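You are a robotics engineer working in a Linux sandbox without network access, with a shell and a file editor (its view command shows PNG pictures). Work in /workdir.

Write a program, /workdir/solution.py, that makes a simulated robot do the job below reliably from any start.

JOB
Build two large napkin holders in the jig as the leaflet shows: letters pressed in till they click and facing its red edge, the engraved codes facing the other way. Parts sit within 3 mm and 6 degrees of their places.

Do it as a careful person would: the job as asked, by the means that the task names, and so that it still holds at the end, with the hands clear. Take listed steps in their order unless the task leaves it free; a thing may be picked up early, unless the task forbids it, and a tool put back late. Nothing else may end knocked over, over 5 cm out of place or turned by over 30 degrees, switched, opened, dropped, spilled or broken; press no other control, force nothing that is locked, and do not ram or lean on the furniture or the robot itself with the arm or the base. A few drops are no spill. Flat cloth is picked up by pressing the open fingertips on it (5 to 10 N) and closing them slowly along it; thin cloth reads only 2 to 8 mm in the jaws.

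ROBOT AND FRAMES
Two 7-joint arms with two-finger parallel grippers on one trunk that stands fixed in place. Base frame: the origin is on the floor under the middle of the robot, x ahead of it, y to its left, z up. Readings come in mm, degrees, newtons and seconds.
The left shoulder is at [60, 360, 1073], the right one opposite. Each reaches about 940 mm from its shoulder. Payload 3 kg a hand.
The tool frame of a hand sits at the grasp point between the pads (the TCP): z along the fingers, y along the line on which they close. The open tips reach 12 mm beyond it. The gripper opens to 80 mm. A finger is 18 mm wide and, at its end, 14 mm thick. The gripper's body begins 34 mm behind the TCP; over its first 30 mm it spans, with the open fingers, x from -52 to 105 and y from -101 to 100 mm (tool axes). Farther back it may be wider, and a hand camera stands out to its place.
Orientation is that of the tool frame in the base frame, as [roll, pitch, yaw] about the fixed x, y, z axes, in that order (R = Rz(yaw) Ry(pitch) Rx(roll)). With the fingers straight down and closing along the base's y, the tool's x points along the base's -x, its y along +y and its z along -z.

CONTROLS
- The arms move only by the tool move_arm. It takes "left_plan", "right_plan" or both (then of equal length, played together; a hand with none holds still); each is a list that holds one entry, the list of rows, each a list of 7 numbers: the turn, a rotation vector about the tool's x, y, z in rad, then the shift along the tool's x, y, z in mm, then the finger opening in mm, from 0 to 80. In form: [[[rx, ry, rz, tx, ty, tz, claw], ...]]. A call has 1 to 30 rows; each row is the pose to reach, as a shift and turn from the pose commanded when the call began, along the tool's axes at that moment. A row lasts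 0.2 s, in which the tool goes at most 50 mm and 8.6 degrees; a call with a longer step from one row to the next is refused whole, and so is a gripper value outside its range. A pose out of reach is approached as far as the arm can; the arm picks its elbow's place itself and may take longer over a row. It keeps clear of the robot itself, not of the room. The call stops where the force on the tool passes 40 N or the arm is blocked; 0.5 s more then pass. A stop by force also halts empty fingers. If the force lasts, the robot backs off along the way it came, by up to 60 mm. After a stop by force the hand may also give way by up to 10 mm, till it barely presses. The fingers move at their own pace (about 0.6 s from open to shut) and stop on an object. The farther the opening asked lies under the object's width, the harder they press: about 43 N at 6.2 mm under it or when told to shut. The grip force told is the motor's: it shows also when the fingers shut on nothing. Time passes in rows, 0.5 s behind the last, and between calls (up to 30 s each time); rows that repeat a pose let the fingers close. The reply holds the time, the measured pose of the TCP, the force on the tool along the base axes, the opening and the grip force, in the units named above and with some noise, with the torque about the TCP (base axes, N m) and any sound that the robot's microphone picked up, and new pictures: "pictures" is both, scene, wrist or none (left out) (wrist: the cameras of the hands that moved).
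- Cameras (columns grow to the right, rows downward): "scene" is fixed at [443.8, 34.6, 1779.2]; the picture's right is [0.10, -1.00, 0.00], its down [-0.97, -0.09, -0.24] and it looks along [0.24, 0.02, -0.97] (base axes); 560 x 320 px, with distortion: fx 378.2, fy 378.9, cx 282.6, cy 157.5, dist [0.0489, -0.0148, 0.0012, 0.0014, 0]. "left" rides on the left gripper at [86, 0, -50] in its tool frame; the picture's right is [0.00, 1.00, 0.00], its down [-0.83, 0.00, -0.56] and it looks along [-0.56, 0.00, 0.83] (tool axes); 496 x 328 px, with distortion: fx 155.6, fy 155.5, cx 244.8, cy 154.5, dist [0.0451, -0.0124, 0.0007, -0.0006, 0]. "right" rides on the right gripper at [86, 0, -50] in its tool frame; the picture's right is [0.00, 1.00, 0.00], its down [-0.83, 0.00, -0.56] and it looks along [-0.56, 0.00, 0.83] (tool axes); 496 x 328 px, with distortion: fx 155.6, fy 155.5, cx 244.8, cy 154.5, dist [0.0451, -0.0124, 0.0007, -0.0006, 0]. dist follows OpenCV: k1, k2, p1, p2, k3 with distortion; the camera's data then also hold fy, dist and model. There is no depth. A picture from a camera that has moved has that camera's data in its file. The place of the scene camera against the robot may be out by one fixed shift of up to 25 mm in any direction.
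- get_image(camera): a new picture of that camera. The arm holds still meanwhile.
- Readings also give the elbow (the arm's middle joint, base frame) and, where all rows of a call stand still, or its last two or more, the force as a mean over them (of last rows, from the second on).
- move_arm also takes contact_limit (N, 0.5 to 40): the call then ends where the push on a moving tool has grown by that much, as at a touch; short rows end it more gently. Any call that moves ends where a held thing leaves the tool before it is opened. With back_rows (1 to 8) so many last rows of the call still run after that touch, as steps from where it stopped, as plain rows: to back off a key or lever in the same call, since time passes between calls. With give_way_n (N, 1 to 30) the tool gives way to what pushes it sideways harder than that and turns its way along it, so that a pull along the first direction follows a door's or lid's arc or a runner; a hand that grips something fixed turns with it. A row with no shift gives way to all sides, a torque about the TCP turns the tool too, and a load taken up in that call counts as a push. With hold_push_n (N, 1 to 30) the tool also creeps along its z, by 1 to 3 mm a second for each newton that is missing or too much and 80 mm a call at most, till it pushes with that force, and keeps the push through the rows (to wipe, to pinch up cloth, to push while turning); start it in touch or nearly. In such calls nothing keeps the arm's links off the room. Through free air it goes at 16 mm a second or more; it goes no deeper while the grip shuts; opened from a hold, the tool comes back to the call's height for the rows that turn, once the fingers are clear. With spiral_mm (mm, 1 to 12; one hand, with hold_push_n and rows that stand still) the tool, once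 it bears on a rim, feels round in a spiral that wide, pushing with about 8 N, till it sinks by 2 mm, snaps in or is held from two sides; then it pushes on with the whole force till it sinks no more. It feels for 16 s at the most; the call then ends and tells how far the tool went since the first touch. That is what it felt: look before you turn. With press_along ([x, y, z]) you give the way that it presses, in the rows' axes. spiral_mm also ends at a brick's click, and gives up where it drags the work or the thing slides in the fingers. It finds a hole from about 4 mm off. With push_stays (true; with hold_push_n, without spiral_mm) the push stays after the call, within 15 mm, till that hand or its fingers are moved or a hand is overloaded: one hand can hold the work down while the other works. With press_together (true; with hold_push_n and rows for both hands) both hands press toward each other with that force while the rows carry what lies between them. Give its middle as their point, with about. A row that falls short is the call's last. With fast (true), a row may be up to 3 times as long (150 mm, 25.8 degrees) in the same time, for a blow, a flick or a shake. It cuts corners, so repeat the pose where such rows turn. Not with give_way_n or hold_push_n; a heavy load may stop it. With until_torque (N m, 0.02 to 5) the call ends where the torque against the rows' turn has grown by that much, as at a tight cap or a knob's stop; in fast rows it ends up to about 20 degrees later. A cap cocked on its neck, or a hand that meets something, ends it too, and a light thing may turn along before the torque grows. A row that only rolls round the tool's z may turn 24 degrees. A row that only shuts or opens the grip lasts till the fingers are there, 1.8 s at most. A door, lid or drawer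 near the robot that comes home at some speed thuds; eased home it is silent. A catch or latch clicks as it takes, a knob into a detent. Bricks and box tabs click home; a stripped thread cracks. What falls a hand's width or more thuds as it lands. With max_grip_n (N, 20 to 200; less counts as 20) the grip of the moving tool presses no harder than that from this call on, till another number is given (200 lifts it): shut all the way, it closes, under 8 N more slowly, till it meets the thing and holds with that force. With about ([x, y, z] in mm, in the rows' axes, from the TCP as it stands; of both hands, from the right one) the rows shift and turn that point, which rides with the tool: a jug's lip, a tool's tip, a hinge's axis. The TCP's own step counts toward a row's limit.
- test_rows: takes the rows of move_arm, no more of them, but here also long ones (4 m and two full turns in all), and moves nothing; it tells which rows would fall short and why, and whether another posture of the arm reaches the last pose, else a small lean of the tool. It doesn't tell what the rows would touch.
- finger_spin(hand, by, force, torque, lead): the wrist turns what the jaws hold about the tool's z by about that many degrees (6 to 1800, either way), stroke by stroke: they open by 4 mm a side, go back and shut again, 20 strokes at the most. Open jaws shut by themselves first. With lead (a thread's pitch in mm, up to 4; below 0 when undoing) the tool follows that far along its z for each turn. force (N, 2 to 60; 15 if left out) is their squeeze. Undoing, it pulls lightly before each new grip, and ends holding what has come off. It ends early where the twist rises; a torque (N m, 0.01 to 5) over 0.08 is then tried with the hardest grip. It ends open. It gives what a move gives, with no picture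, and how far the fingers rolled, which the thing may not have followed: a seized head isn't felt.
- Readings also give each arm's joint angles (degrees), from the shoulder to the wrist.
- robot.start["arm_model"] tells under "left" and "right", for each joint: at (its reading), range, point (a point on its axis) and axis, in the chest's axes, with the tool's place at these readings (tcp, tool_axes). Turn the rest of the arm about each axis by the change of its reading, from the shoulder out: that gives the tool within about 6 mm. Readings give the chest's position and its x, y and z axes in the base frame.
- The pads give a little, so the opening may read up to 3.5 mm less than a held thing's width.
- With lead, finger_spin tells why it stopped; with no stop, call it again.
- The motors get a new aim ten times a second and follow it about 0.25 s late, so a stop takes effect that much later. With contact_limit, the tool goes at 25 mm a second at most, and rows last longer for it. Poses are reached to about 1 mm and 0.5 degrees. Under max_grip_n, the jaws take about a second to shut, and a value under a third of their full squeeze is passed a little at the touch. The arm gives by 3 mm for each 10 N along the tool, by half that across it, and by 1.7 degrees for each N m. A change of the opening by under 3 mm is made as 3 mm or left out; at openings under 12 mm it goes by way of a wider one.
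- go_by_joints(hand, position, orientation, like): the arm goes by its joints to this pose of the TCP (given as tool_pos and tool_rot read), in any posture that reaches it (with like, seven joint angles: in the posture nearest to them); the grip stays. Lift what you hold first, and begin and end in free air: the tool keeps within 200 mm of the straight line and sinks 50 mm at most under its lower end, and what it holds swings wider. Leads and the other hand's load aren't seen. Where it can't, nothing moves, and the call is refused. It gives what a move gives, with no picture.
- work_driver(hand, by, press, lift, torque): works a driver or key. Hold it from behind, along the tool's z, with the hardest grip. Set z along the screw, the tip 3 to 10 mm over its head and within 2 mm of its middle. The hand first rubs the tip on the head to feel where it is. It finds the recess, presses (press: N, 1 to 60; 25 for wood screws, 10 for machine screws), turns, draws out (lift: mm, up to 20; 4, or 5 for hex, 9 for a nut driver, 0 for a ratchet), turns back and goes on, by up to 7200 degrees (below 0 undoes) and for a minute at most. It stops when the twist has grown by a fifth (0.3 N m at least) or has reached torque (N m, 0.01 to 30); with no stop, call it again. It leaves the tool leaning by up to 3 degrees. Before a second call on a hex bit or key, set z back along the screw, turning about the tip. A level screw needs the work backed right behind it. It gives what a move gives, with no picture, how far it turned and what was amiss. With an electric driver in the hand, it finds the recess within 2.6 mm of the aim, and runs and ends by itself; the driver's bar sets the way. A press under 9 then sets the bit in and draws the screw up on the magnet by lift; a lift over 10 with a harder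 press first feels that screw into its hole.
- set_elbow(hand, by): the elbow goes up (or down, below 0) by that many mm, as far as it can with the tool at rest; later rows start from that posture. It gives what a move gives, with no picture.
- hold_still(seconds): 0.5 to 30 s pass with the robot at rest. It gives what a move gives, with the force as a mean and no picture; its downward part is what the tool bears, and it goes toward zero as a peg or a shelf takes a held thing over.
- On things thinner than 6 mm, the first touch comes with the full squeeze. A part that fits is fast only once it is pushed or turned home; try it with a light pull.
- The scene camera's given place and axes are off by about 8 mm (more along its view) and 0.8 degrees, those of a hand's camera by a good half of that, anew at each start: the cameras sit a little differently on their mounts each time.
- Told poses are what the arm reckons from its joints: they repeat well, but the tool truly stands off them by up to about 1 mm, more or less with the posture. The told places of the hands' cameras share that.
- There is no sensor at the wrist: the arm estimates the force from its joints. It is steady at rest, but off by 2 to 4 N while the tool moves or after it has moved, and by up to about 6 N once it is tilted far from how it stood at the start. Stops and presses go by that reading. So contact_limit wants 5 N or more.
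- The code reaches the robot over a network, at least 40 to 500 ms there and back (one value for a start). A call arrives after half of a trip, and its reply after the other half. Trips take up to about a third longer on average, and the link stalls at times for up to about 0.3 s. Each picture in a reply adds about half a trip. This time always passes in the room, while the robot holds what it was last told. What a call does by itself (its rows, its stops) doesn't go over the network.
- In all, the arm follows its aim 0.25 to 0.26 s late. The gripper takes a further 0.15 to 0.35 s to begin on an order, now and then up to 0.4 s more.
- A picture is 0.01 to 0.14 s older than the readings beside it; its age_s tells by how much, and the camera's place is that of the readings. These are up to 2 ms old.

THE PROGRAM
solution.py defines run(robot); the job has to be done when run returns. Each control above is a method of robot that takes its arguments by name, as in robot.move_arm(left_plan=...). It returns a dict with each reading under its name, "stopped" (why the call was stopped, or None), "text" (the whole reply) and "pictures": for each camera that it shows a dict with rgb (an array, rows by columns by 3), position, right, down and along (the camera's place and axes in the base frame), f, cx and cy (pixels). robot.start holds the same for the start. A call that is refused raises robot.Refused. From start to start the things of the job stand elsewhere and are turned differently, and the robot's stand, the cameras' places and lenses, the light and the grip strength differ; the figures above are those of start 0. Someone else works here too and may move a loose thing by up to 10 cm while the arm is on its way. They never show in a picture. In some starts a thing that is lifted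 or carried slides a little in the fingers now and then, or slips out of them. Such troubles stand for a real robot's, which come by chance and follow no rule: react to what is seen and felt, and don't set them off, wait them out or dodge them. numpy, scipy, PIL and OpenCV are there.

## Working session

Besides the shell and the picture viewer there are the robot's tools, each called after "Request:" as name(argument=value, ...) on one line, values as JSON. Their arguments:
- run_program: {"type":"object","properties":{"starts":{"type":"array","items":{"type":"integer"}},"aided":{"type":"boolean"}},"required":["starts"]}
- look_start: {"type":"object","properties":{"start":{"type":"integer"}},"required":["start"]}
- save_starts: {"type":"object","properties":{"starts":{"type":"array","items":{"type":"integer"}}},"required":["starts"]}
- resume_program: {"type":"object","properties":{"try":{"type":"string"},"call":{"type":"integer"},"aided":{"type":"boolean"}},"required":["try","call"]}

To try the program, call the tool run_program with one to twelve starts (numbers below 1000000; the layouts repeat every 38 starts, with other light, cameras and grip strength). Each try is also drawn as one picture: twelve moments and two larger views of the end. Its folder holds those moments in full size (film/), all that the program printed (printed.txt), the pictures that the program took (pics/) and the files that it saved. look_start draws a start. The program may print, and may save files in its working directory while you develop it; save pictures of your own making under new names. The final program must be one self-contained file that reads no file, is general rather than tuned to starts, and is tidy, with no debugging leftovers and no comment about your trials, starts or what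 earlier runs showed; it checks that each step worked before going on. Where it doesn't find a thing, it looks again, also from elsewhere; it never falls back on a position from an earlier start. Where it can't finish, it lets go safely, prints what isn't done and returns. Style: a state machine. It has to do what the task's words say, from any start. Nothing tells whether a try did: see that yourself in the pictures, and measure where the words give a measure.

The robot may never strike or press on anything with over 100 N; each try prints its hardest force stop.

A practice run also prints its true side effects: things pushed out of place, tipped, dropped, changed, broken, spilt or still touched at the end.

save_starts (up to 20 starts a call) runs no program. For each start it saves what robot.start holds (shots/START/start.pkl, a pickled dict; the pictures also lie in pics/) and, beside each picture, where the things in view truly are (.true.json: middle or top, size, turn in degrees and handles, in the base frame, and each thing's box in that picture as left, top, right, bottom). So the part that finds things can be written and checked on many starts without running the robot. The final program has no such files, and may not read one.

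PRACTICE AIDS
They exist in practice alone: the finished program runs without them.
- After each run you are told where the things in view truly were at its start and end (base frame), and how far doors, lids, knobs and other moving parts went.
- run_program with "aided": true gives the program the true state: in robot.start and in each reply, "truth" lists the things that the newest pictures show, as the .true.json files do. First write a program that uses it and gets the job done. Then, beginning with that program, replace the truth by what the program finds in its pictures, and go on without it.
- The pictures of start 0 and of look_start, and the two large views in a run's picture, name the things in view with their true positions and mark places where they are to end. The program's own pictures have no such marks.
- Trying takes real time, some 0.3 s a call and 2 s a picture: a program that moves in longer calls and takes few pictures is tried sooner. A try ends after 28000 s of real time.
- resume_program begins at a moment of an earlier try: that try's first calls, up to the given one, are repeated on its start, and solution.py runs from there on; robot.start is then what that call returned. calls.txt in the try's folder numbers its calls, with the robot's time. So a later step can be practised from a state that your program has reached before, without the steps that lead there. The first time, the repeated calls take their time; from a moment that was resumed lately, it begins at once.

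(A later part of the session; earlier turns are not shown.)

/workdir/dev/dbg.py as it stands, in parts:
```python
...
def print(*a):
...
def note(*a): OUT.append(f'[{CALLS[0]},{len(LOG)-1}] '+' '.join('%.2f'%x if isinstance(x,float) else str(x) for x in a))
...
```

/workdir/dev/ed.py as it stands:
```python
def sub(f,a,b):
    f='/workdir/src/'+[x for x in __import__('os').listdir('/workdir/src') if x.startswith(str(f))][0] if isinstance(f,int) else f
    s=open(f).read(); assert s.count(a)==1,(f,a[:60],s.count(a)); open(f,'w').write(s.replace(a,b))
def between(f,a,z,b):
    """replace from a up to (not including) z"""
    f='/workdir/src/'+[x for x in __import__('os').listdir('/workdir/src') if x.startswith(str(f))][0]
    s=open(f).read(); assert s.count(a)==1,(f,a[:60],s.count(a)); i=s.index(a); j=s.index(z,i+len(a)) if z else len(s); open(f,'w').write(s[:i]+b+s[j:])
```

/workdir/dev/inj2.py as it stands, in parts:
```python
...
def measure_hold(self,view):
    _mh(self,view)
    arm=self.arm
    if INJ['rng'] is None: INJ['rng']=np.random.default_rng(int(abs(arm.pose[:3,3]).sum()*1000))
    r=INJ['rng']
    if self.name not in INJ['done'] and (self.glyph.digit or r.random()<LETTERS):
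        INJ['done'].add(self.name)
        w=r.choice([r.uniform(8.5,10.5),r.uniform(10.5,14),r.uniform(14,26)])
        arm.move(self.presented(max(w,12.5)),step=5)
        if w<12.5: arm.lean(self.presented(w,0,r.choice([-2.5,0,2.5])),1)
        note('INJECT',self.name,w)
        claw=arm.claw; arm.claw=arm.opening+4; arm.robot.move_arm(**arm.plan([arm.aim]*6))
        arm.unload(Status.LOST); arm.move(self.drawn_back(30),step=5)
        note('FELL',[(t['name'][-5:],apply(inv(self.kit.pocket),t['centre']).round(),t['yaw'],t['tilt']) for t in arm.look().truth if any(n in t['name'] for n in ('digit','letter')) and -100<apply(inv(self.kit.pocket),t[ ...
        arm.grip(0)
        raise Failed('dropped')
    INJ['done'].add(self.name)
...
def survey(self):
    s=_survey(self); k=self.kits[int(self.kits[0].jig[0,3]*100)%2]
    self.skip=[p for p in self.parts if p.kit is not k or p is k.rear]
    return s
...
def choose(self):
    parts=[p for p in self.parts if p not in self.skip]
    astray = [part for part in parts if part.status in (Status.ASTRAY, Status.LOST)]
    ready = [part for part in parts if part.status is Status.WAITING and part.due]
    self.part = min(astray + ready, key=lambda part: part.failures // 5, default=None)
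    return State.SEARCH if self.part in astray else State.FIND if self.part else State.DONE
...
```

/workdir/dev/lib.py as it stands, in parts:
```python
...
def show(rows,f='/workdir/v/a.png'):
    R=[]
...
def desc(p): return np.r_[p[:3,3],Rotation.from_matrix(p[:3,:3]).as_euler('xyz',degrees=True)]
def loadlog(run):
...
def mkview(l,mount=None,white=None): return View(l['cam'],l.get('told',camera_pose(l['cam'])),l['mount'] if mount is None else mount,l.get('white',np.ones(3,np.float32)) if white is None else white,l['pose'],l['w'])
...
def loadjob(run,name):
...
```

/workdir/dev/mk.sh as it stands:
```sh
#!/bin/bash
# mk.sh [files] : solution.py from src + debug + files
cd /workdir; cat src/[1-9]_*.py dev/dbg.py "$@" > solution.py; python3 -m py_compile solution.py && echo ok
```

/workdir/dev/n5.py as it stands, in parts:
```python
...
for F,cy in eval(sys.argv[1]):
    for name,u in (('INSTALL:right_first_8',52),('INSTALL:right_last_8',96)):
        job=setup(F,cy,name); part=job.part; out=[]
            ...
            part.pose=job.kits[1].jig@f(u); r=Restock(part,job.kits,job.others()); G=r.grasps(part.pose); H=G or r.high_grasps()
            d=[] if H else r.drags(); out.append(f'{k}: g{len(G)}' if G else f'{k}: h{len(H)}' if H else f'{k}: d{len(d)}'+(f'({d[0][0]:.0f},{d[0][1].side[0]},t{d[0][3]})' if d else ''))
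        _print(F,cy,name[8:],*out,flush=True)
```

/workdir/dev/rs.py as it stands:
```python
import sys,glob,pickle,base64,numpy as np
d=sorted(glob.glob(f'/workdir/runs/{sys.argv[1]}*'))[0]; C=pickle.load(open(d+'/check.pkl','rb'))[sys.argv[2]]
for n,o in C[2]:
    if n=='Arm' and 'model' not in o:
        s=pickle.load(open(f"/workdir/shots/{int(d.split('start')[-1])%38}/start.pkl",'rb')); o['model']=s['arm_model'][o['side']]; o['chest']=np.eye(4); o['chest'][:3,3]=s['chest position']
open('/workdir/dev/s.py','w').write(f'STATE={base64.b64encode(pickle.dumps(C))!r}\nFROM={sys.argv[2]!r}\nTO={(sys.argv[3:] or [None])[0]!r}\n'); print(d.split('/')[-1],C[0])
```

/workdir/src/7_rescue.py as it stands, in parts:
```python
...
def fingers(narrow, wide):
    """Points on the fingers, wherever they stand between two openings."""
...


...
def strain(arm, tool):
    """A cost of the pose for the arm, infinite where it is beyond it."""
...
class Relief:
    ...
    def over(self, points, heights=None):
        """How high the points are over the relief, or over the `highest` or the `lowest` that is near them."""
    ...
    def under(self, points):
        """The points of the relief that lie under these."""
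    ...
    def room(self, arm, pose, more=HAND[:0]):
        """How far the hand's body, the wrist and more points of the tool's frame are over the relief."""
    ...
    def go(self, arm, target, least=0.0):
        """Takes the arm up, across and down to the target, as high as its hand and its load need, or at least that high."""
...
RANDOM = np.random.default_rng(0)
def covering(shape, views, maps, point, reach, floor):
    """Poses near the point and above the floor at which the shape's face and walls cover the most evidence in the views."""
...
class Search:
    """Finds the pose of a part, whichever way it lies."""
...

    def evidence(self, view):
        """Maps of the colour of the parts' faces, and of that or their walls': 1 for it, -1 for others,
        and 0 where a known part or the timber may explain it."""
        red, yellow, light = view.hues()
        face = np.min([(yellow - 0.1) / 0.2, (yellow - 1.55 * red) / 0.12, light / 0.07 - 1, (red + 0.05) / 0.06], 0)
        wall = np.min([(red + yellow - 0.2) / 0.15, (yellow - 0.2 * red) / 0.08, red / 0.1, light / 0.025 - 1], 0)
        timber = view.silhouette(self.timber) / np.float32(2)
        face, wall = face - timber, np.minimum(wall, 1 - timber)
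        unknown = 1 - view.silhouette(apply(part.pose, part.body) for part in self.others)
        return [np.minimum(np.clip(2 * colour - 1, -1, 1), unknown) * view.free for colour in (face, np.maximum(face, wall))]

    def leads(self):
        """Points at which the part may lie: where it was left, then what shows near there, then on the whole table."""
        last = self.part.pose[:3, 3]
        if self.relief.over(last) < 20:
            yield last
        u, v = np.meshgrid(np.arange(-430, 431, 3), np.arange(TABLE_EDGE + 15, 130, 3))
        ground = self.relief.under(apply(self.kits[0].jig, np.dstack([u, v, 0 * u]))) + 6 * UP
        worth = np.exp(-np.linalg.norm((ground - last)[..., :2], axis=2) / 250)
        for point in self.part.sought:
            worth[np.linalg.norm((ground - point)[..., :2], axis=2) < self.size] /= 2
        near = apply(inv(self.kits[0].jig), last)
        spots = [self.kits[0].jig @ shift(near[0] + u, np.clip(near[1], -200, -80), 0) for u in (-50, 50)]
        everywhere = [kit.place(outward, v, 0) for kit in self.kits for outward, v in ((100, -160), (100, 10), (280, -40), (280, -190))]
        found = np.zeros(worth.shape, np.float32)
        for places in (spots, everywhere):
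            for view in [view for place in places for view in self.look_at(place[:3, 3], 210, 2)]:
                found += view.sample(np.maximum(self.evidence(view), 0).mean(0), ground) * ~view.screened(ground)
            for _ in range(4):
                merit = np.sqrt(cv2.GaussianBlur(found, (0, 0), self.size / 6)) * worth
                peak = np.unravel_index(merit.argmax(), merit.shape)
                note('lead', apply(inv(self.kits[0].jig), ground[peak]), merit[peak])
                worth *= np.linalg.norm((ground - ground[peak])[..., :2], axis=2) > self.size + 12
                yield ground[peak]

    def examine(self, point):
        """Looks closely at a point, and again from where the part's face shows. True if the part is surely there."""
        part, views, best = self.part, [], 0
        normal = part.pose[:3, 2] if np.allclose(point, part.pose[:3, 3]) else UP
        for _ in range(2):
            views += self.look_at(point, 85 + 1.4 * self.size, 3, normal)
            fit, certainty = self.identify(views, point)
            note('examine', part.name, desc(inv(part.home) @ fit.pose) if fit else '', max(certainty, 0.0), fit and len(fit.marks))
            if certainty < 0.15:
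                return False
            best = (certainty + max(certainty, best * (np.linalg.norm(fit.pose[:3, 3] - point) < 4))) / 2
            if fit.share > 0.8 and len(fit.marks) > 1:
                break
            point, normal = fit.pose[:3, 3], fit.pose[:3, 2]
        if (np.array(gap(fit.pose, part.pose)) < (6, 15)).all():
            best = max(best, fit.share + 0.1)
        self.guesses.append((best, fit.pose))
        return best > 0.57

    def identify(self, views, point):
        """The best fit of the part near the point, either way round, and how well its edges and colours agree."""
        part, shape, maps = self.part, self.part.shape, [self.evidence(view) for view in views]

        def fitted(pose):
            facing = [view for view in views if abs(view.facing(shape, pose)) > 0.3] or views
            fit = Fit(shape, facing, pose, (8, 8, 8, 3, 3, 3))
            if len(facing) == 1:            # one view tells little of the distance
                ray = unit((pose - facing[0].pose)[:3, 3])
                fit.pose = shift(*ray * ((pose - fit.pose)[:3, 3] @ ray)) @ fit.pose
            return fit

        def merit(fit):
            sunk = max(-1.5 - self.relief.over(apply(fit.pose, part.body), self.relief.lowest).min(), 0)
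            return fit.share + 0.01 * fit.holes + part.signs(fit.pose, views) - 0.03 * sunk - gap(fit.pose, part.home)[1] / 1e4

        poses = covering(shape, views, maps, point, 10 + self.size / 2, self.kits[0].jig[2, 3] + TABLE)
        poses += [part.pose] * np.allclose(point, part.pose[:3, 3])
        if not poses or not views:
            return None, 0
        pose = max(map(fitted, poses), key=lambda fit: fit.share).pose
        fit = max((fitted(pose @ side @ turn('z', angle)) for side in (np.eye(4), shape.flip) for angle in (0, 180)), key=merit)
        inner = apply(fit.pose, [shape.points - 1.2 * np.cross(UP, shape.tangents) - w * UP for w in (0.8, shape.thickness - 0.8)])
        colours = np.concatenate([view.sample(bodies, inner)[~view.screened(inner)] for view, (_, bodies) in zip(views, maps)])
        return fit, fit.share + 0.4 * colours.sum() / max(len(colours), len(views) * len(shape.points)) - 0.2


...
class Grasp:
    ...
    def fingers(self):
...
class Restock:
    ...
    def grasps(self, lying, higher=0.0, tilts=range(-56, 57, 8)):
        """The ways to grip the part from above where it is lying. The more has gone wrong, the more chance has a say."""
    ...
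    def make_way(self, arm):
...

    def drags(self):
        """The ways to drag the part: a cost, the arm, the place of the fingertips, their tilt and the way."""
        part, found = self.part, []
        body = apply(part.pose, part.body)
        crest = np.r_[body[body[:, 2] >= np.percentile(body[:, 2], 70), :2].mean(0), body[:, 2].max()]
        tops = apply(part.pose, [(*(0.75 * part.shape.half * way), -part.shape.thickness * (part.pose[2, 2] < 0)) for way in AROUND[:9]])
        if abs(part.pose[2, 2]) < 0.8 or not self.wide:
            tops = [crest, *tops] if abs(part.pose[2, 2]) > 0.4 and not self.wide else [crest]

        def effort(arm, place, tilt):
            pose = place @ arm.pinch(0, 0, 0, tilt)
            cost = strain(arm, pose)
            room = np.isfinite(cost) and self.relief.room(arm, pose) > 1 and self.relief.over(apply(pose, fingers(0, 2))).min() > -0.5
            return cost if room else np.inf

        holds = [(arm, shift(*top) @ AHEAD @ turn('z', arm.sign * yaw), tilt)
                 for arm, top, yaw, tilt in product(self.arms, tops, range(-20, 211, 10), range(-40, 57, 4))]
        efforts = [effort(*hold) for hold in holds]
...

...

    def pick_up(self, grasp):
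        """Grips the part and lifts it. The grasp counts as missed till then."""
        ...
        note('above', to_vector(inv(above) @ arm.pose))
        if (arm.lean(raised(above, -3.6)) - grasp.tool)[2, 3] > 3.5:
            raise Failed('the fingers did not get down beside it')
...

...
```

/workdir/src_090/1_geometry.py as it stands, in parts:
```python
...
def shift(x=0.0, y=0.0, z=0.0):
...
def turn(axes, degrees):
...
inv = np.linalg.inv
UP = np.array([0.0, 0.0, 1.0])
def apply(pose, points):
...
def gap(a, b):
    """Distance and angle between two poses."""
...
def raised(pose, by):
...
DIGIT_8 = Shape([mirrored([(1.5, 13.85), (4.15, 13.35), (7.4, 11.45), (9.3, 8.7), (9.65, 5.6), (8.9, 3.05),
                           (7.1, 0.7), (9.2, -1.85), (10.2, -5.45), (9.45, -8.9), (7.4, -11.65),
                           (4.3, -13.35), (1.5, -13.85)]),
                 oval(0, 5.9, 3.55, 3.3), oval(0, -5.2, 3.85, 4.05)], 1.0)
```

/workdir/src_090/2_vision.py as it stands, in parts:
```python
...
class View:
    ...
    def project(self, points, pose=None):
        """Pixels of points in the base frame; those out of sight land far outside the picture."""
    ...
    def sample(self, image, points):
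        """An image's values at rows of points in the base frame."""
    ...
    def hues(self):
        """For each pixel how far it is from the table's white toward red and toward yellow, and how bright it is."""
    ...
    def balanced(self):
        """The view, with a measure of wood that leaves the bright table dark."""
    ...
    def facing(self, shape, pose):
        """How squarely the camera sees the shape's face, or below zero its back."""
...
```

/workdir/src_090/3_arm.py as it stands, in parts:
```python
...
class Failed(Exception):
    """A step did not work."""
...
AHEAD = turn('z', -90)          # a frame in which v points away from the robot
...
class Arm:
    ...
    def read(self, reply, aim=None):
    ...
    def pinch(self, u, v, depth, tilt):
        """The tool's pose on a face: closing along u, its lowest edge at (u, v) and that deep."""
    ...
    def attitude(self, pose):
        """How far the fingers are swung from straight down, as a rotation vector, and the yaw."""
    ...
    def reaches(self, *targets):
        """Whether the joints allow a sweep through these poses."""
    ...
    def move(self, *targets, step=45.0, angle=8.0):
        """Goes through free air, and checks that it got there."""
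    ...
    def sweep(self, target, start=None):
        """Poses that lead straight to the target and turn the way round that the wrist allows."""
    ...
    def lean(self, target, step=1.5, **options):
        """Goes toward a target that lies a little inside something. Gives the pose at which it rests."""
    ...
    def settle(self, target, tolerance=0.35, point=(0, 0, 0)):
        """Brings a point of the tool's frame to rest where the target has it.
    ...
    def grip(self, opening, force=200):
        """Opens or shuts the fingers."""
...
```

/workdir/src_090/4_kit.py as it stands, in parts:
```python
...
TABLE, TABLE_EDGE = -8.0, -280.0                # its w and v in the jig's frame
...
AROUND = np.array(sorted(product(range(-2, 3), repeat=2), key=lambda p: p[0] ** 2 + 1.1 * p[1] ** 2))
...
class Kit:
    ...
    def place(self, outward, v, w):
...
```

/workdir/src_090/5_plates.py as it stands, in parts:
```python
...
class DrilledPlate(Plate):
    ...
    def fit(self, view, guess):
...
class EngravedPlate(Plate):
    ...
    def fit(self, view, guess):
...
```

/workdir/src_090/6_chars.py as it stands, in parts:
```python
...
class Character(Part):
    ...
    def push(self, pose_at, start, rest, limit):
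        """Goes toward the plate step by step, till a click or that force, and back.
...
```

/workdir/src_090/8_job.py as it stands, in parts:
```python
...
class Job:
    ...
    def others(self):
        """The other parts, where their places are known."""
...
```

```bash
cd /workdir; python3 - <<'E'
exec(open('/workdir/dev/ed.py').read())
between(7,"    def drags(self):","    def pick_up(self, grasp):",'''    def leeway(self, arm, pose):
        """How far the hand can go down from this pose with its fingers shut."""
        return min(self.relief.room(arm, pose) - 1, self.relief.over(apply(pose, fingers(0, 2))).min() + 0.5)

    def prospect(self, way):
        """The cost of gripping the part once it is pushed that way."""
        lying = shift(*way) @ self.part.pose
        lying = raised(lying, -max(self.relief.over(apply(lying, self.part.body)).min(), 0))
        return min([grasp.cost for grasp in self.grasps(lying)] + [60 + gap(lying, self.part.kit.place(0, -170, 0))[0] / 20 - np.linalg.norm(way) / 4])

    def drags(self):
        """The ways to drag the part with the fingertips on top of it: a cost, the arm, its pose and the way."""
        part, found = self.part, []
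        body, level = apply(part.pose, part.body), abs(part.pose[2, 2])
        tops = [np.r_[body[body[:, 2] >= np.percentile(body[:, 2], 70), :2].mean(0), body[:, 2].max()]] * (level < 0.8 or not self.wide)
        if level >= (0.8 if self.wide else 0.5):
            tops += [apply(part.pose, (*(0.75 * part.shape.half * way), -part.shape.thickness * (part.pose[2, 2] < 0))) for way in AROUND[:9]]

        def effort(arm, pose):
            cost = strain(arm, pose)
            return cost + np.linalg.norm(apply(pose, (0, 0, 12)) - body.mean(0)) / part.shape.half.max() if np.isfinite(cost) and self.leeway(arm, pose) > 0 else np.inf

        holds = [(arm, shift(*top) @ AHEAD @ turn('z', arm.sign * yaw) @ arm.pinch(0, 0, 0, tilt))
                 for arm, top, yaw, tilt in product(self.arms, tops, range(-20, 211, 10), range(-40, 57, 4))]
        efforts = [effort(*hold) for hold in holds]
        holds = [holds[k] for k in np.argsort(efforts)[:400] if np.isfinite(efforts[k])]
        for distance, angle in product((25, 50, 90) if self.wide else (12, 25, 45), range(0, 360, 30)) if holds else ():
            way = apply(turn('z', angle + RANDOM.uniform(-15, 15) * (part.moves > 2)), (distance, 0, 0))
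            clearances = [self.relief.over(body + k * way).min() for k in np.linspace(0, 1, 10)]
            if min(clearances) > min(clearances[0], 0) - 2.5 and clearances[-1] < 20:
                hold = next((hold for hold in holds if all(np.isfinite(effort(hold[0], shift(*k * way) @ hold[1])) for k in (0.5, 1))), None)
                if hold:
                    found.append((self.prospect(way) + effort(*hold) + distance / 10, *hold, way))
        return found

    def sweeps(self):
        """The ways to push the part away from the foot of a plate with the flank of the fingers, in the form of `drags`."""
        body, found = apply(self.part.pose, self.part.body), []
        for side, toward in product((-1, 1), (8, 20)):
            way = apply(AHEAD, (-36 * side, -toward, 0))
            prospect = self.prospect(way) + RANDOM.normal(0, self.part.moves)
            for arm, yaw, tilt, back in product(self.arms, (-10, 0, 10), range(36, 57, 4), range(-4, 21, 2)):
                pose = shift(*body.mean(0)) @ AHEAD @ turn('z', yaw) @ arm.pinch(side * (self.part.shape.half.max() + 18), -back, 0, tilt)
                pose = raised(pose, -min(self.leeway(arm, shift(*k * way) @ pose) for k in (0, 0.3, 0.6, 1)))
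                x, _, z = apply(inv(shift(*0.15 * way) @ pose), body).T
                covered = ((np.abs(x) < 8.5) & (z < 11.5)).mean()
                if covered > 0.05:
                    found.append((prospect + strain(arm, pose) + 30 * (1 - covered), arm, pose, way))
        return [sweep for sweep in found if np.isfinite(sweep[0])]

    def nudge(self):
        """Pushes the part with the shut fingertips to where there is room to grip it. They follow it down as it slides."""
        for _, arm, pose, way in sorted(self.drags() or self.sweeps(), key=lambda push: push[0])[:20]:
            if arm.reaches(raised(pose, 50), pose, shift(*way) @ pose):
                note('nudge', arm.side, arm.attitude(pose)[[0, 1, 3]].round(), way.round(), _)
                self.make_way(arm)
                arm.grip(0)
                self.relief.go(arm, raised(pose, 12))
                arm.settle(raised(pose, 5), 0.6)
                arm.lean(pose)
                count = int(np.linalg.norm(way) / 6) + 1
                for step in [0 * way] * 3 + [way / count] * count:
                    pose = shift(*step) @ raised(pose, max((arm.pose - pose)[2, 3] - 2, -self.leeway(arm, shift(*step) @ pose)))
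                    arm.lean(pose, 3, contact_limit=20)
                    note('drag', (arm.pose - pose)[:3, 3], arm.force)
                    if arm.stopped:
                        break
                self.part.pose = shift(*way) @ self.part.pose
                return arm.move(raised(arm.aim, 30))
        raise Failed('there is no room to grip it')

''')
sub(7,"if (arm.lean(raised(above, -3.6)) - grasp.tool)[2, 3] > 3.5:","if (arm.lean(raised(above, -3.6), contact_limit=25) - grasp.tool)[2, 3] > 3.5:")
sub(7,"""                yield ground[peak]

""","""                yield ground[peak]
            if places is spots:
                yield from self.landings()

    def landings(self):
        \"\"\"Where a small part that was dropped on its edge may still stand on it, which hardly shows from above.\"\"\"
        last, normal = self.part.pose[:3, 3], self.part.pose[:3, 2]
        for way in (0, -1.5, 1.5) if abs(normal[2]) < 0.5 and self.size < 40 else ():
            yield self.relief.under(last + 8 * normal + way * self.size * np.cross(UP, normal)) + 10 * UP

""")
sub(7,"normal = part.pose[:3, 2] if np.allclose(point, part.pose[:3, 3]) else UP","normal = part.pose[:3, 2] if np.linalg.norm((point - part.pose[:3, 3])[:2]) < 25 else UP")
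E
python3 - <<'E'
s=open('/workdir/dev/n5.py').read()
s=s.replace("""d=[] if H else r.drags(); out.append(f'{k}: g{len(G)}' if G else f'{k}: h{len(H)}' if H else f'{k}: d{len(d)}'+(f'({d[0][0]:.0f},{d[0][1].side[0]},t{d[0][3]})' if d else ''))""",
"""t=time.time(); d=[] if H else r.drags(); e=[] if H or d else r.sweeps(); b=min(d or e,key=lambda x:x[0],default=None)
            out.append(f'{k}: g{len(G)}' if G else f'{k}: h{len(H)}' if H else f'{k}: d{len(d)}s{len(e)}'+(f'({b[0]:.0f},{b[1].side[0]},{b[1].attitude(b[2])[[1,3]].round()},{b[3][:2].round()},low{apply(inv(job.kits[1].jig)@b[2],(-9,0,12)).round()},{time.time()-t:.0f}s)\\n' if b else ''))""")
s=s.replace("('INSTALL:right_first_8',52),","")
s=s.replace("(('INSTALL:right_last_8',96))","(('INSTALL:right_last_8',96),)")
open('/workdir/dev/n5.py','w').write(s)
E
export OMP_NUM_THREADS=1; python3 dev/n5.py "[(555,-45)]" & python3 dev/n5.py "[(655,55)]"; wait
```

```text
Traceback (most recent call last):
  File "/workdir/dev/n5.py", line 13, in <module>
    t=time.time(); d=[] if H else r.drags(); e=[] if H or d else r.sweeps(); b=min(d or e,key=lambda x:x[0],default=None)
                                  ~~~~~~~^^
  File "<string>", line 2227, in drags
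TypeError: can't multiply sequence by non-int of type 'numpy.bool'
Traceback (most recent call last):
  File "/workdir/dev/n5.py", line 13, in <module>
    t=time.time(); d=[] if H else r.drags(); e=[] if H or d else r.sweeps(); b=min(d or e,key=lambda x:x[0],default=None)
                                  ~~~~~~~^^
  File "<string>", line 2227, in drags
TypeError: can't multiply sequence by non-int of type 'numpy.bool'
```

```bash
cd /workdir; python3 - <<'E'
exec(open('/workdir/dev/ed.py').read())
between(7,"        tops = [np.r_[body[body[:, 2] >=","        def effort(arm, pose):",'''        crest = np.r_[body[body[:, 2] >= np.percentile(body[:, 2], 70), :2].mean(0), body[:, 2].max()]
        face = apply(part.pose, [(*(0.75 * part.shape.half * way), -part.shape.thickness * (part.pose[2, 2] < 0)) for way in AROUND[:9]])
        if self.wide:
            tops = face if level > 0.8 else [crest]
        else:
            tops = [crest, *face] if level > 0.5 else [crest]

''')
E
export OMP_NUM_THREADS=1; python3 dev/n5.py "[(555,-45)]" & python3 dev/n5.py "[(655,55)]"; wait
```

```text
655 55 right_last_8 side-35: d0s106(34,l,[-43. -10.],[-20.  36.],low[127. -44.   8.],3s)
 side-37: d0s182(33,l,[-43. -10.],[-20.  36.],low[127. -45.   8.],3s)
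 side-39: d0s269(30,l,[-44.   0.],[-20.  36.],low[128. -41.   8.],3s)
 side-41: d0s362(27,l,[-44.   0.],[-20.  36.],low[128. -41.   8.],3s)
 stand-35: d0s190(30,r,[-39.  10.],[-20.  36.],low[127. -44.  10.],3s)
 stand-39: h8 down: d0s0
555 -45 right_last_8 side-35: d0s67(34,l,[-43. -10.],[-20.  36.],low[127. -44.   8.],4s)
 side-37: d0s118(34,l,[-43. -10.],[-20.  36.],low[127. -45.   8.],4s)
 side-39: d0s178(30,l,[-44.   0.],[-20.  36.],low[128. -41.   8.],3s)
 side-41: d0s241(27,l,[-44.   0.],[-20.  36.],low[128. -41.   8.],4s)
 stand-35: d0s131(30,l,[-39. -10.],[-20.  36.],low[127. -44.  10.],4s)
 stand-39: h7 down: d0s0
```

```bash
cd /workdir; python3 dev/rs.py 091_start39 SEARCH:right_last_8 FIND:right_last_8; cat > dev/noinj.py <<'E'
Character.measure_hold=_mh
E
dev/mk.sh dev/inj2.py dev/noinj.py dev/s.py
```

```text
091_start39 1114
ok
```

Request:
resume_program(try="091_start39", call=1114, aided=true)

```text
start 39: the program ran to its end; ended at 4609 s after 1888 calls; force stops 0; side effects: none; picture: runs/092_start39/film.png
truly, at the start (base frame, mm): large slotted foot middle [555.0, 320.0, 758.0], turned -90.0 degrees; large engraved plate middle [645.0, 320.0, 804.0], turned -90.0 degrees; large drilled plate middle [778.0, 320.0, 797.0], turned -90.0 degrees; large slotted foot middle [555.0, -310.0, 758.0], turned -90.0 degrees; large engraved plate middle [645.0, -310.0, 804.0], turned -90.0 degrees; large drilled plate middle [777.0, -310.0, 797.0], turned -90.0 degrees; large letter k middle [626.0, 146.0, 755.0], turned -90.0 degrees; large letter n middle [626.0, 74.0, 755.0], turned -90.0 degrees; large digit eight middle [558.0, 110.0, 755.0], turned -90.0 degrees; large digit five middle [558.0, 162.0, 755.0],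 turned -90.0 degrees; large digit eight middle [558.0, 58.0, 755.0], turned -90.0 degrees; large letter k middle [626.0, -136.0, 755.0], turned -90.0 degrees; large letter n middle [626.0, -64.0, 755.0], turned -90.0 degrees; large digit eight middle [558.0, -48.0, 755.0], turned -90.0 degrees; large digit five middle [558.0, -152.0, 755.0], turned -90.0 degrees; large digit eight middle [558.0, -100.0, 755.0], turned -90.0 degrees
truly, at the end (base frame, mm): large slotted foot middle [555.0, 320.0, 758.0], turned -90.0 degrees; large engraved plate middle [645.0, 320.0, 804.0], turned -90.0 degrees; large drilled plate middle [733.0, -91.0, 805.0], turned -89.0 degrees; large slotted foot middle [755.0, -90.0, 753.0], turned -90.0 degrees; large engraved plate middle [645.0, -310.0, 804.0], turned -90.0 degrees; large drilled plate middle [777.0, -310.0, 797.0], turned -90.0 degrees; large letter k middle [626.0, 146.0, 755.0], turned -90.0 degrees; large letter n middle [626.0, 74.0, 755.0], turned -90.0 degrees; large digit eight middle [558.0, 110.0, 755.0], turned -90.0 degrees; large digit five middle [558.0, 162.0, 755.0], turned -90.0 degrees; large digit eight middle [558.0, 58.0, 755.0], turned -90.0 degrees; large letter k middle [729.0, -70.0, 830.0], turned -89.0 degrees; large letter n middle [730.0, -110.0, 830.0], turned -89.0 degrees; large digit eight middle [716.0, -92.0, 759.0], turned 94.0 degrees; large digit five middle [729.0, -90.0, 785.0], turned -89.0 degrees; large digit eight middle [729.0, -68.0, 785.0], turned -89.0 degrees
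stopped
```

```bash
cd /workdir; grep -vE "joints|unreached" runs/092_start39/notes.txt | cut -c1-150 | head -24
```

```text
[1114,-1] == SEARCH:right_last_8 2038
[1130,3] lead [236.  -7.  -2.] 0.35
[1149,6] examine right last 8 [179.81 193.02  -4.85   0.93 -87.91  -0.41] 0.08 3
[1149,6] lead [254. -28.  -2.] 0.29
[1164,9] examine right last 8 [214.2  184.44  -8.25 -47.87  10.29  27.67] 0.00 1
[1164,9] lead [236.  20.  -2.] 0.26
[1184,12] examine right last 8 [190.1  200.83  -7.13  37.76 -69.45 151.86] 0.17 1
[1205,15] examine right last 8 [195.92 200.64  -9.6  -10.72  61.48  -2.35] 0.00 1
[1205,15] lead [161.   -22.   118.37] 0.18
[1218,18] examine right last 8 [111.02 192.17 106.69  97.44 -17.01 -17.83] 0.00 1
[1234,21] examine right last 8  0 None
[1250,24] examine right last 8  0 None
[1265,27] examine right last 8  0 None
[1345,43] lead [209.  -7.  -2.] 0.33
[1362,46] examine right last 8 [189.48 200.84   4.03  69.74  44.62  73.24] 0.00 1
[1362,46] lead [296. -25.  -2.] 0.19
[1375,49] examine right last 8 [217.21 160.32  -5.48 109.56  29.09  22.31] 0.05 3
[1375,49] lead [ 185. -265.   -2.] 0.19
[1393,52] examine right last 8  0 None
[1393,52] lead [176. -85.  -2.] 0.18
[1410,55] examine right last 8  0 None
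[1410,55] FAILED SEARCH right last 8 it was not found
[1410,55] == RECOVER:right_last_8 2433
[1415,55] == SEARCH:right_last_8+ 2445
```

```bash
cd /workdir; cat > dev/n4.py <<'E'
exec(open('/workdir/dev/lib.py').read())
job=loadjob('091_start39','SEARCH:right_last_8'); part=job.part
S=Search(part,job.kits,job.others()); L=loadlog('092_start39')
print([apply(inv(job.kits[1].pocket),p).round() for p in S.landings()])
rows=[]
T=job.kits[1].pocket@shift(2,-39,10.5)@turn('x',90)@turn('z',90)@shift(0,0,2.75)
for ii in ((19,20,21),(22,23,24),(25,26,27)):
    r=[]
    for i in ii:
        v=mkview(L[i]).balanced(); v.relief=S.relief; p=v.project(T[:3,3]).round().astype(int); f,b=S.evidence(v)
        def crop(im): return cv2.resize(cv2.getRectSubPix(im,(70,70),(float(p[0]),float(p[1]))),None,fx=3.5,fy=3.5,interpolation=cv2.INTER_CUBIC)
        r+= [crop(np.clip(v.rgb*255*2,0,255).astype(np.uint8)),crop((np.dstack([f,b,0*f])*127+128).astype(np.uint8))]
        print(i,p,v.facing(DIGIT_8,T))
    rows.append(r)
show(rows)
E
python3 dev/n4.py
```

```text
[array([ 24., -50.,  10.]), array([  3., -51.,  10.]), array([ 45., -49.,  10.])]
19 [199 136] 0.786640985407121
20 [161 132] 0.7835877886620987
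21 [109 142] 0.3236247496166454
22 [121 130] 0.8658948879776103
23 [113 119] 0.47583404920482414
24 [239 101] -0.16184373542187738
25 [212 151] 0.7560036332419156
26 [187 131] 0.825400347247868
27 [255 149] 0.3027951208971945
```

View /workdir/v/a.png

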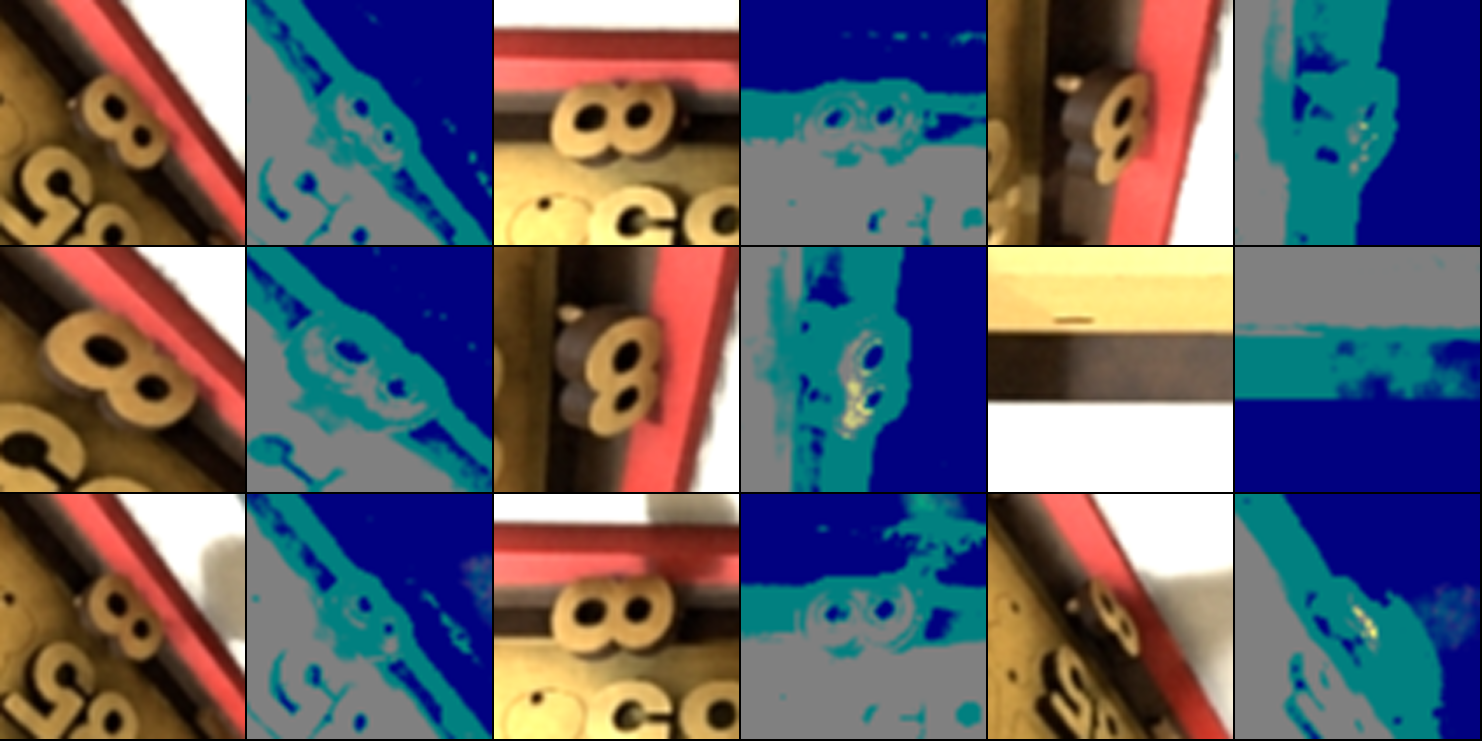

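```bash
cd /workdir; cat dev/b2.py | head -30; cat > dev/n6.py <<'E'
exec(open('/workdir/dev/lib.py').read())
job=loadjob('091_start39','SEARCH:right_last_8'); part=job.part
S=Search(part,job.kits,job.others()); L=loadlog('092_start39')
P=job.kits[1].pocket
T=P@shift(2,-39,10.5)@turn('x',90)@turn('z',90)@shift(0,0,2.75)
for i in (19,20,21,22,23,26):
    v=mkview(L[i]).balanced(); H=v.hues()
    def at(p): return np.array([np.median(v.sample(h,p[None])) for h in H])
    print(i,'face',at(apply(T,DIGIT_8.points-1.5*np.cross(UP,DIGIT_8.tangents)*1)),at(apply(T,DIGIT_8.points+1.5*np.cross(UP,DIGIT_8.tangents)*1)),'jig',at(apply(P,[(u,-36,0) for u in range(25,45)])),'fence',at(apply(P,[(u,-33.5,5) for u in range(55,72)])),'red',at(apply(P,[(u,-47,0) for u in range(25,45)])))
E
python3 dev/n6.py
```

```text
exec(open('/workdir/dev/lib.py').read())
import warnings,time; warnings.filterwarnings('ignore')
from multiprocessing import Pool
cv2.setNumThreads(1)
C=pickle.load(open('/workdir/dev/cases2.pkl','rb'))
def setup(c):
    job=thaw(c['state'],None); S=Search(job.part,job.kits,job.others()); V=[mkview(l).balanced() for l in c['views']]
    for v in V: v.screens=S.others; v.relief=S.relief
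    return job,S,V
def one(k):
    global RANDOM; RANDOM=np.random.default_rng(0)
    c=C[k]; job,S,V=setup(c); t=c['truth']; t0=time.time()
    fit,cert=S.identify(V,c["point"])
    if not fit: return k,None,None,None,0,time.time()-t0,None
    e=np.linalg.norm(apply(fit.pose,(0,0,-THICKNESS/2))-t['centre']); tilt=np.degrees(np.arccos(np.clip(fit.pose[2,2],-1,1)))
    return k,e,tilt-t["tilt"],cert,len(fit.marks),time.time()-t0,fit.pose
if __name__=='__main__':
    ks=[int(a) for a in sys.argv[2].split(',')] if len(sys.argv)>2 else range(len(C))
    with Pool(2) as p: R=p.map(one,ks,1)
    pickle.dump(R,open(f'/workdir/dev/b2_{sys.argv[1]}.pkl','wb')); ok=0
    for k,e,dt,share,n,t,_ in R:
        good=e is not None and e<3.5 and abs(dt)<12; ok+=good
        if not good or share<0.58: print(k,C[k]['run'],C[k]['chk'][7:],C[k]['truth']['tilt'],'none' if e is None else '%s e%.1f dt%.0f s%.2f n%d'%('ok ' if good else 'BAD',e,dt,share,n))
    print(ok,'of',len(R),'time %.1f'%np.mean([r[5] for r in R]),'share %.2f'%np.mean([r[3] or 0 for r in R]))
19 face [0.29 0.53 0.28] [0.44 0.56 0.15] jig [0.3  0.18 0.19] fence [0.24 0.27 0.43] red [0.91 0.01 0.28]
20 face [0.26 0.49 0.36] [0.38 0.49 0.21] jig [0.29 0.14 0.3 ] fence [0.24 0.28 0.52] red [0.85 0.01 0.35]
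21 face [0.3  0.46 0.22] [0.26 0.42 0.22] jig [0.26 0.24 0.18] fence [0.25 0.31 0.48] red [0.94 0.02 0.28]
22 face [0.28 0.53 0.33] [0.46 0.56 0.12] jig [0.26 0.16 0.22] fence [0.25 0.27 0.44] red [ 0.89 -0.    0.29]
23 face [0.28 0.5  0.25] [0.27 0.48 0.22] jig [0.26 0.24 0.18] fence [0.25 0.31 0.48] red [0.92 0.01 0.29]
26 face [0.26 0.5  0.35] [0.4  0.53 0.18] jig [0.28 0.16 0.31] fence [0.24 0.26 0.54] red [0.87 0.01 0.35]
```

```bash
cd /workdir; python3 - <<'E'
exec(open('/workdir/dev/ed.py').read())
sub(7,'''    def evidence(self, view):
        """Maps of the colour of the parts' faces, and of that or their walls': 1 for it, -1 for others,
        and 0 where a known part or the timber may explain it."""''','''    def evidence(self, view, lenient=False):
        """Maps of the colour of the parts' faces, and of that or their walls': 1 for it, -1 for others, and 0 where a known
        part or the timber may explain it. `lenient` is for a face that has taken on the colour of the timber around it."""''')
sub(7,"(yellow - 1.55 * red) / 0.12, light","(yellow - (1.15 if lenient else 1.55) * red) / 0.12, light")
sub(7,"face, wall = face - timber, np.minimum(wall, 1 - timber)","face, wall = face - timber * (not lenient), np.minimum(wall, 1 - timber)")
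sub(7,"""        poses = covering(shape, views, maps, point, 10 + self.size / 2, self.kits[0].jig[2, 3] + TABLE)
""","""        by_timber = self.size < 40 and cdist([point], np.vstack(self.timber)).min() < 25
        poses = [pose for these in [maps] + [[self.evidence(view, True) for view in views]] * int(by_timber)
                 for pose in covering(shape, views, these, point, 10 + self.size / 2, self.kits[0].jig[2, 3] + TABLE)]
""")
E
cat > dev/n7.py <<'E'
exec(open('/workdir/dev/lib.py').read())
import time
job=loadjob('091_start39','SEARCH:right_last_8'); part=job.part
S=Search(part,job.kits,job.others()); L=loadlog('092_start39'); P=job.kits[1].pocket
for p,ii in zip(S.landings(),((19,20,21),(22,23,24),(25,26,27))):
    V=[mkview(L[i]).balanced() for i in ii]
    for v in V: v.relief=S.relief
    t=time.time(); fit,c=S.identify(V,p); print(fit and desc(inv(P)@fit.pose),fit and fit.share,c,fit and len(fit.marks),time.time()-t)
E
export OMP_NUM_THREADS=1; python3 dev/n7.py; time python3 dev/b2.py n1
```

```text
[  1.41 -38.44  10.73 -53.93  87.08  40.01] 0.945273631840796 0.7336639304010577 3 3.318763494491577
[  1.12 -38.59  10.79 -52.68  87.55  41.3 ] 0.9589552238805971 0.7585943382164748 2 3.021770715713501
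None None 0 None 2.8141798973083496
28 079_start1 left_last_8 16 BAD e36.0 dt16 s0.07 n2
55 079_start20 right_N++++++ 63 none
103 085_start36 right_N+ 0 BAD e3.7 dt0 s1.08 n3
123 of 126 time 2.6 share 1.04
real	3m20.353s
user	5m43.869s
sys	0m31.438s
```

```bash
cd /workdir; sed -e "s/w=r.choice(.*/w=r.uniform(13.5,23)/" -e "s/or p is k.rear\]/or p is k.rear or p is k.characters[3]]/" -e "s/parts=\[p for p in self.parts if p not in self.skip\]/parts=[p for p in self.parts if p not in self.skip and not (p.name.endswith(' N') and p.status is Status.WAITING)]/" -e "s/arm.move(self.presented(max(w,12.5)),step=5)/arm.move(self.presented(w,r.uniform(-4,4),r.uniform(-2,2),r.uniform(-8,8)),step=5)/" -e "s/t>4300/t>3300/" dev/inj2.py > dev/inj3.py; dev/mk.sh dev/inj3.py
```

```text
ok
```

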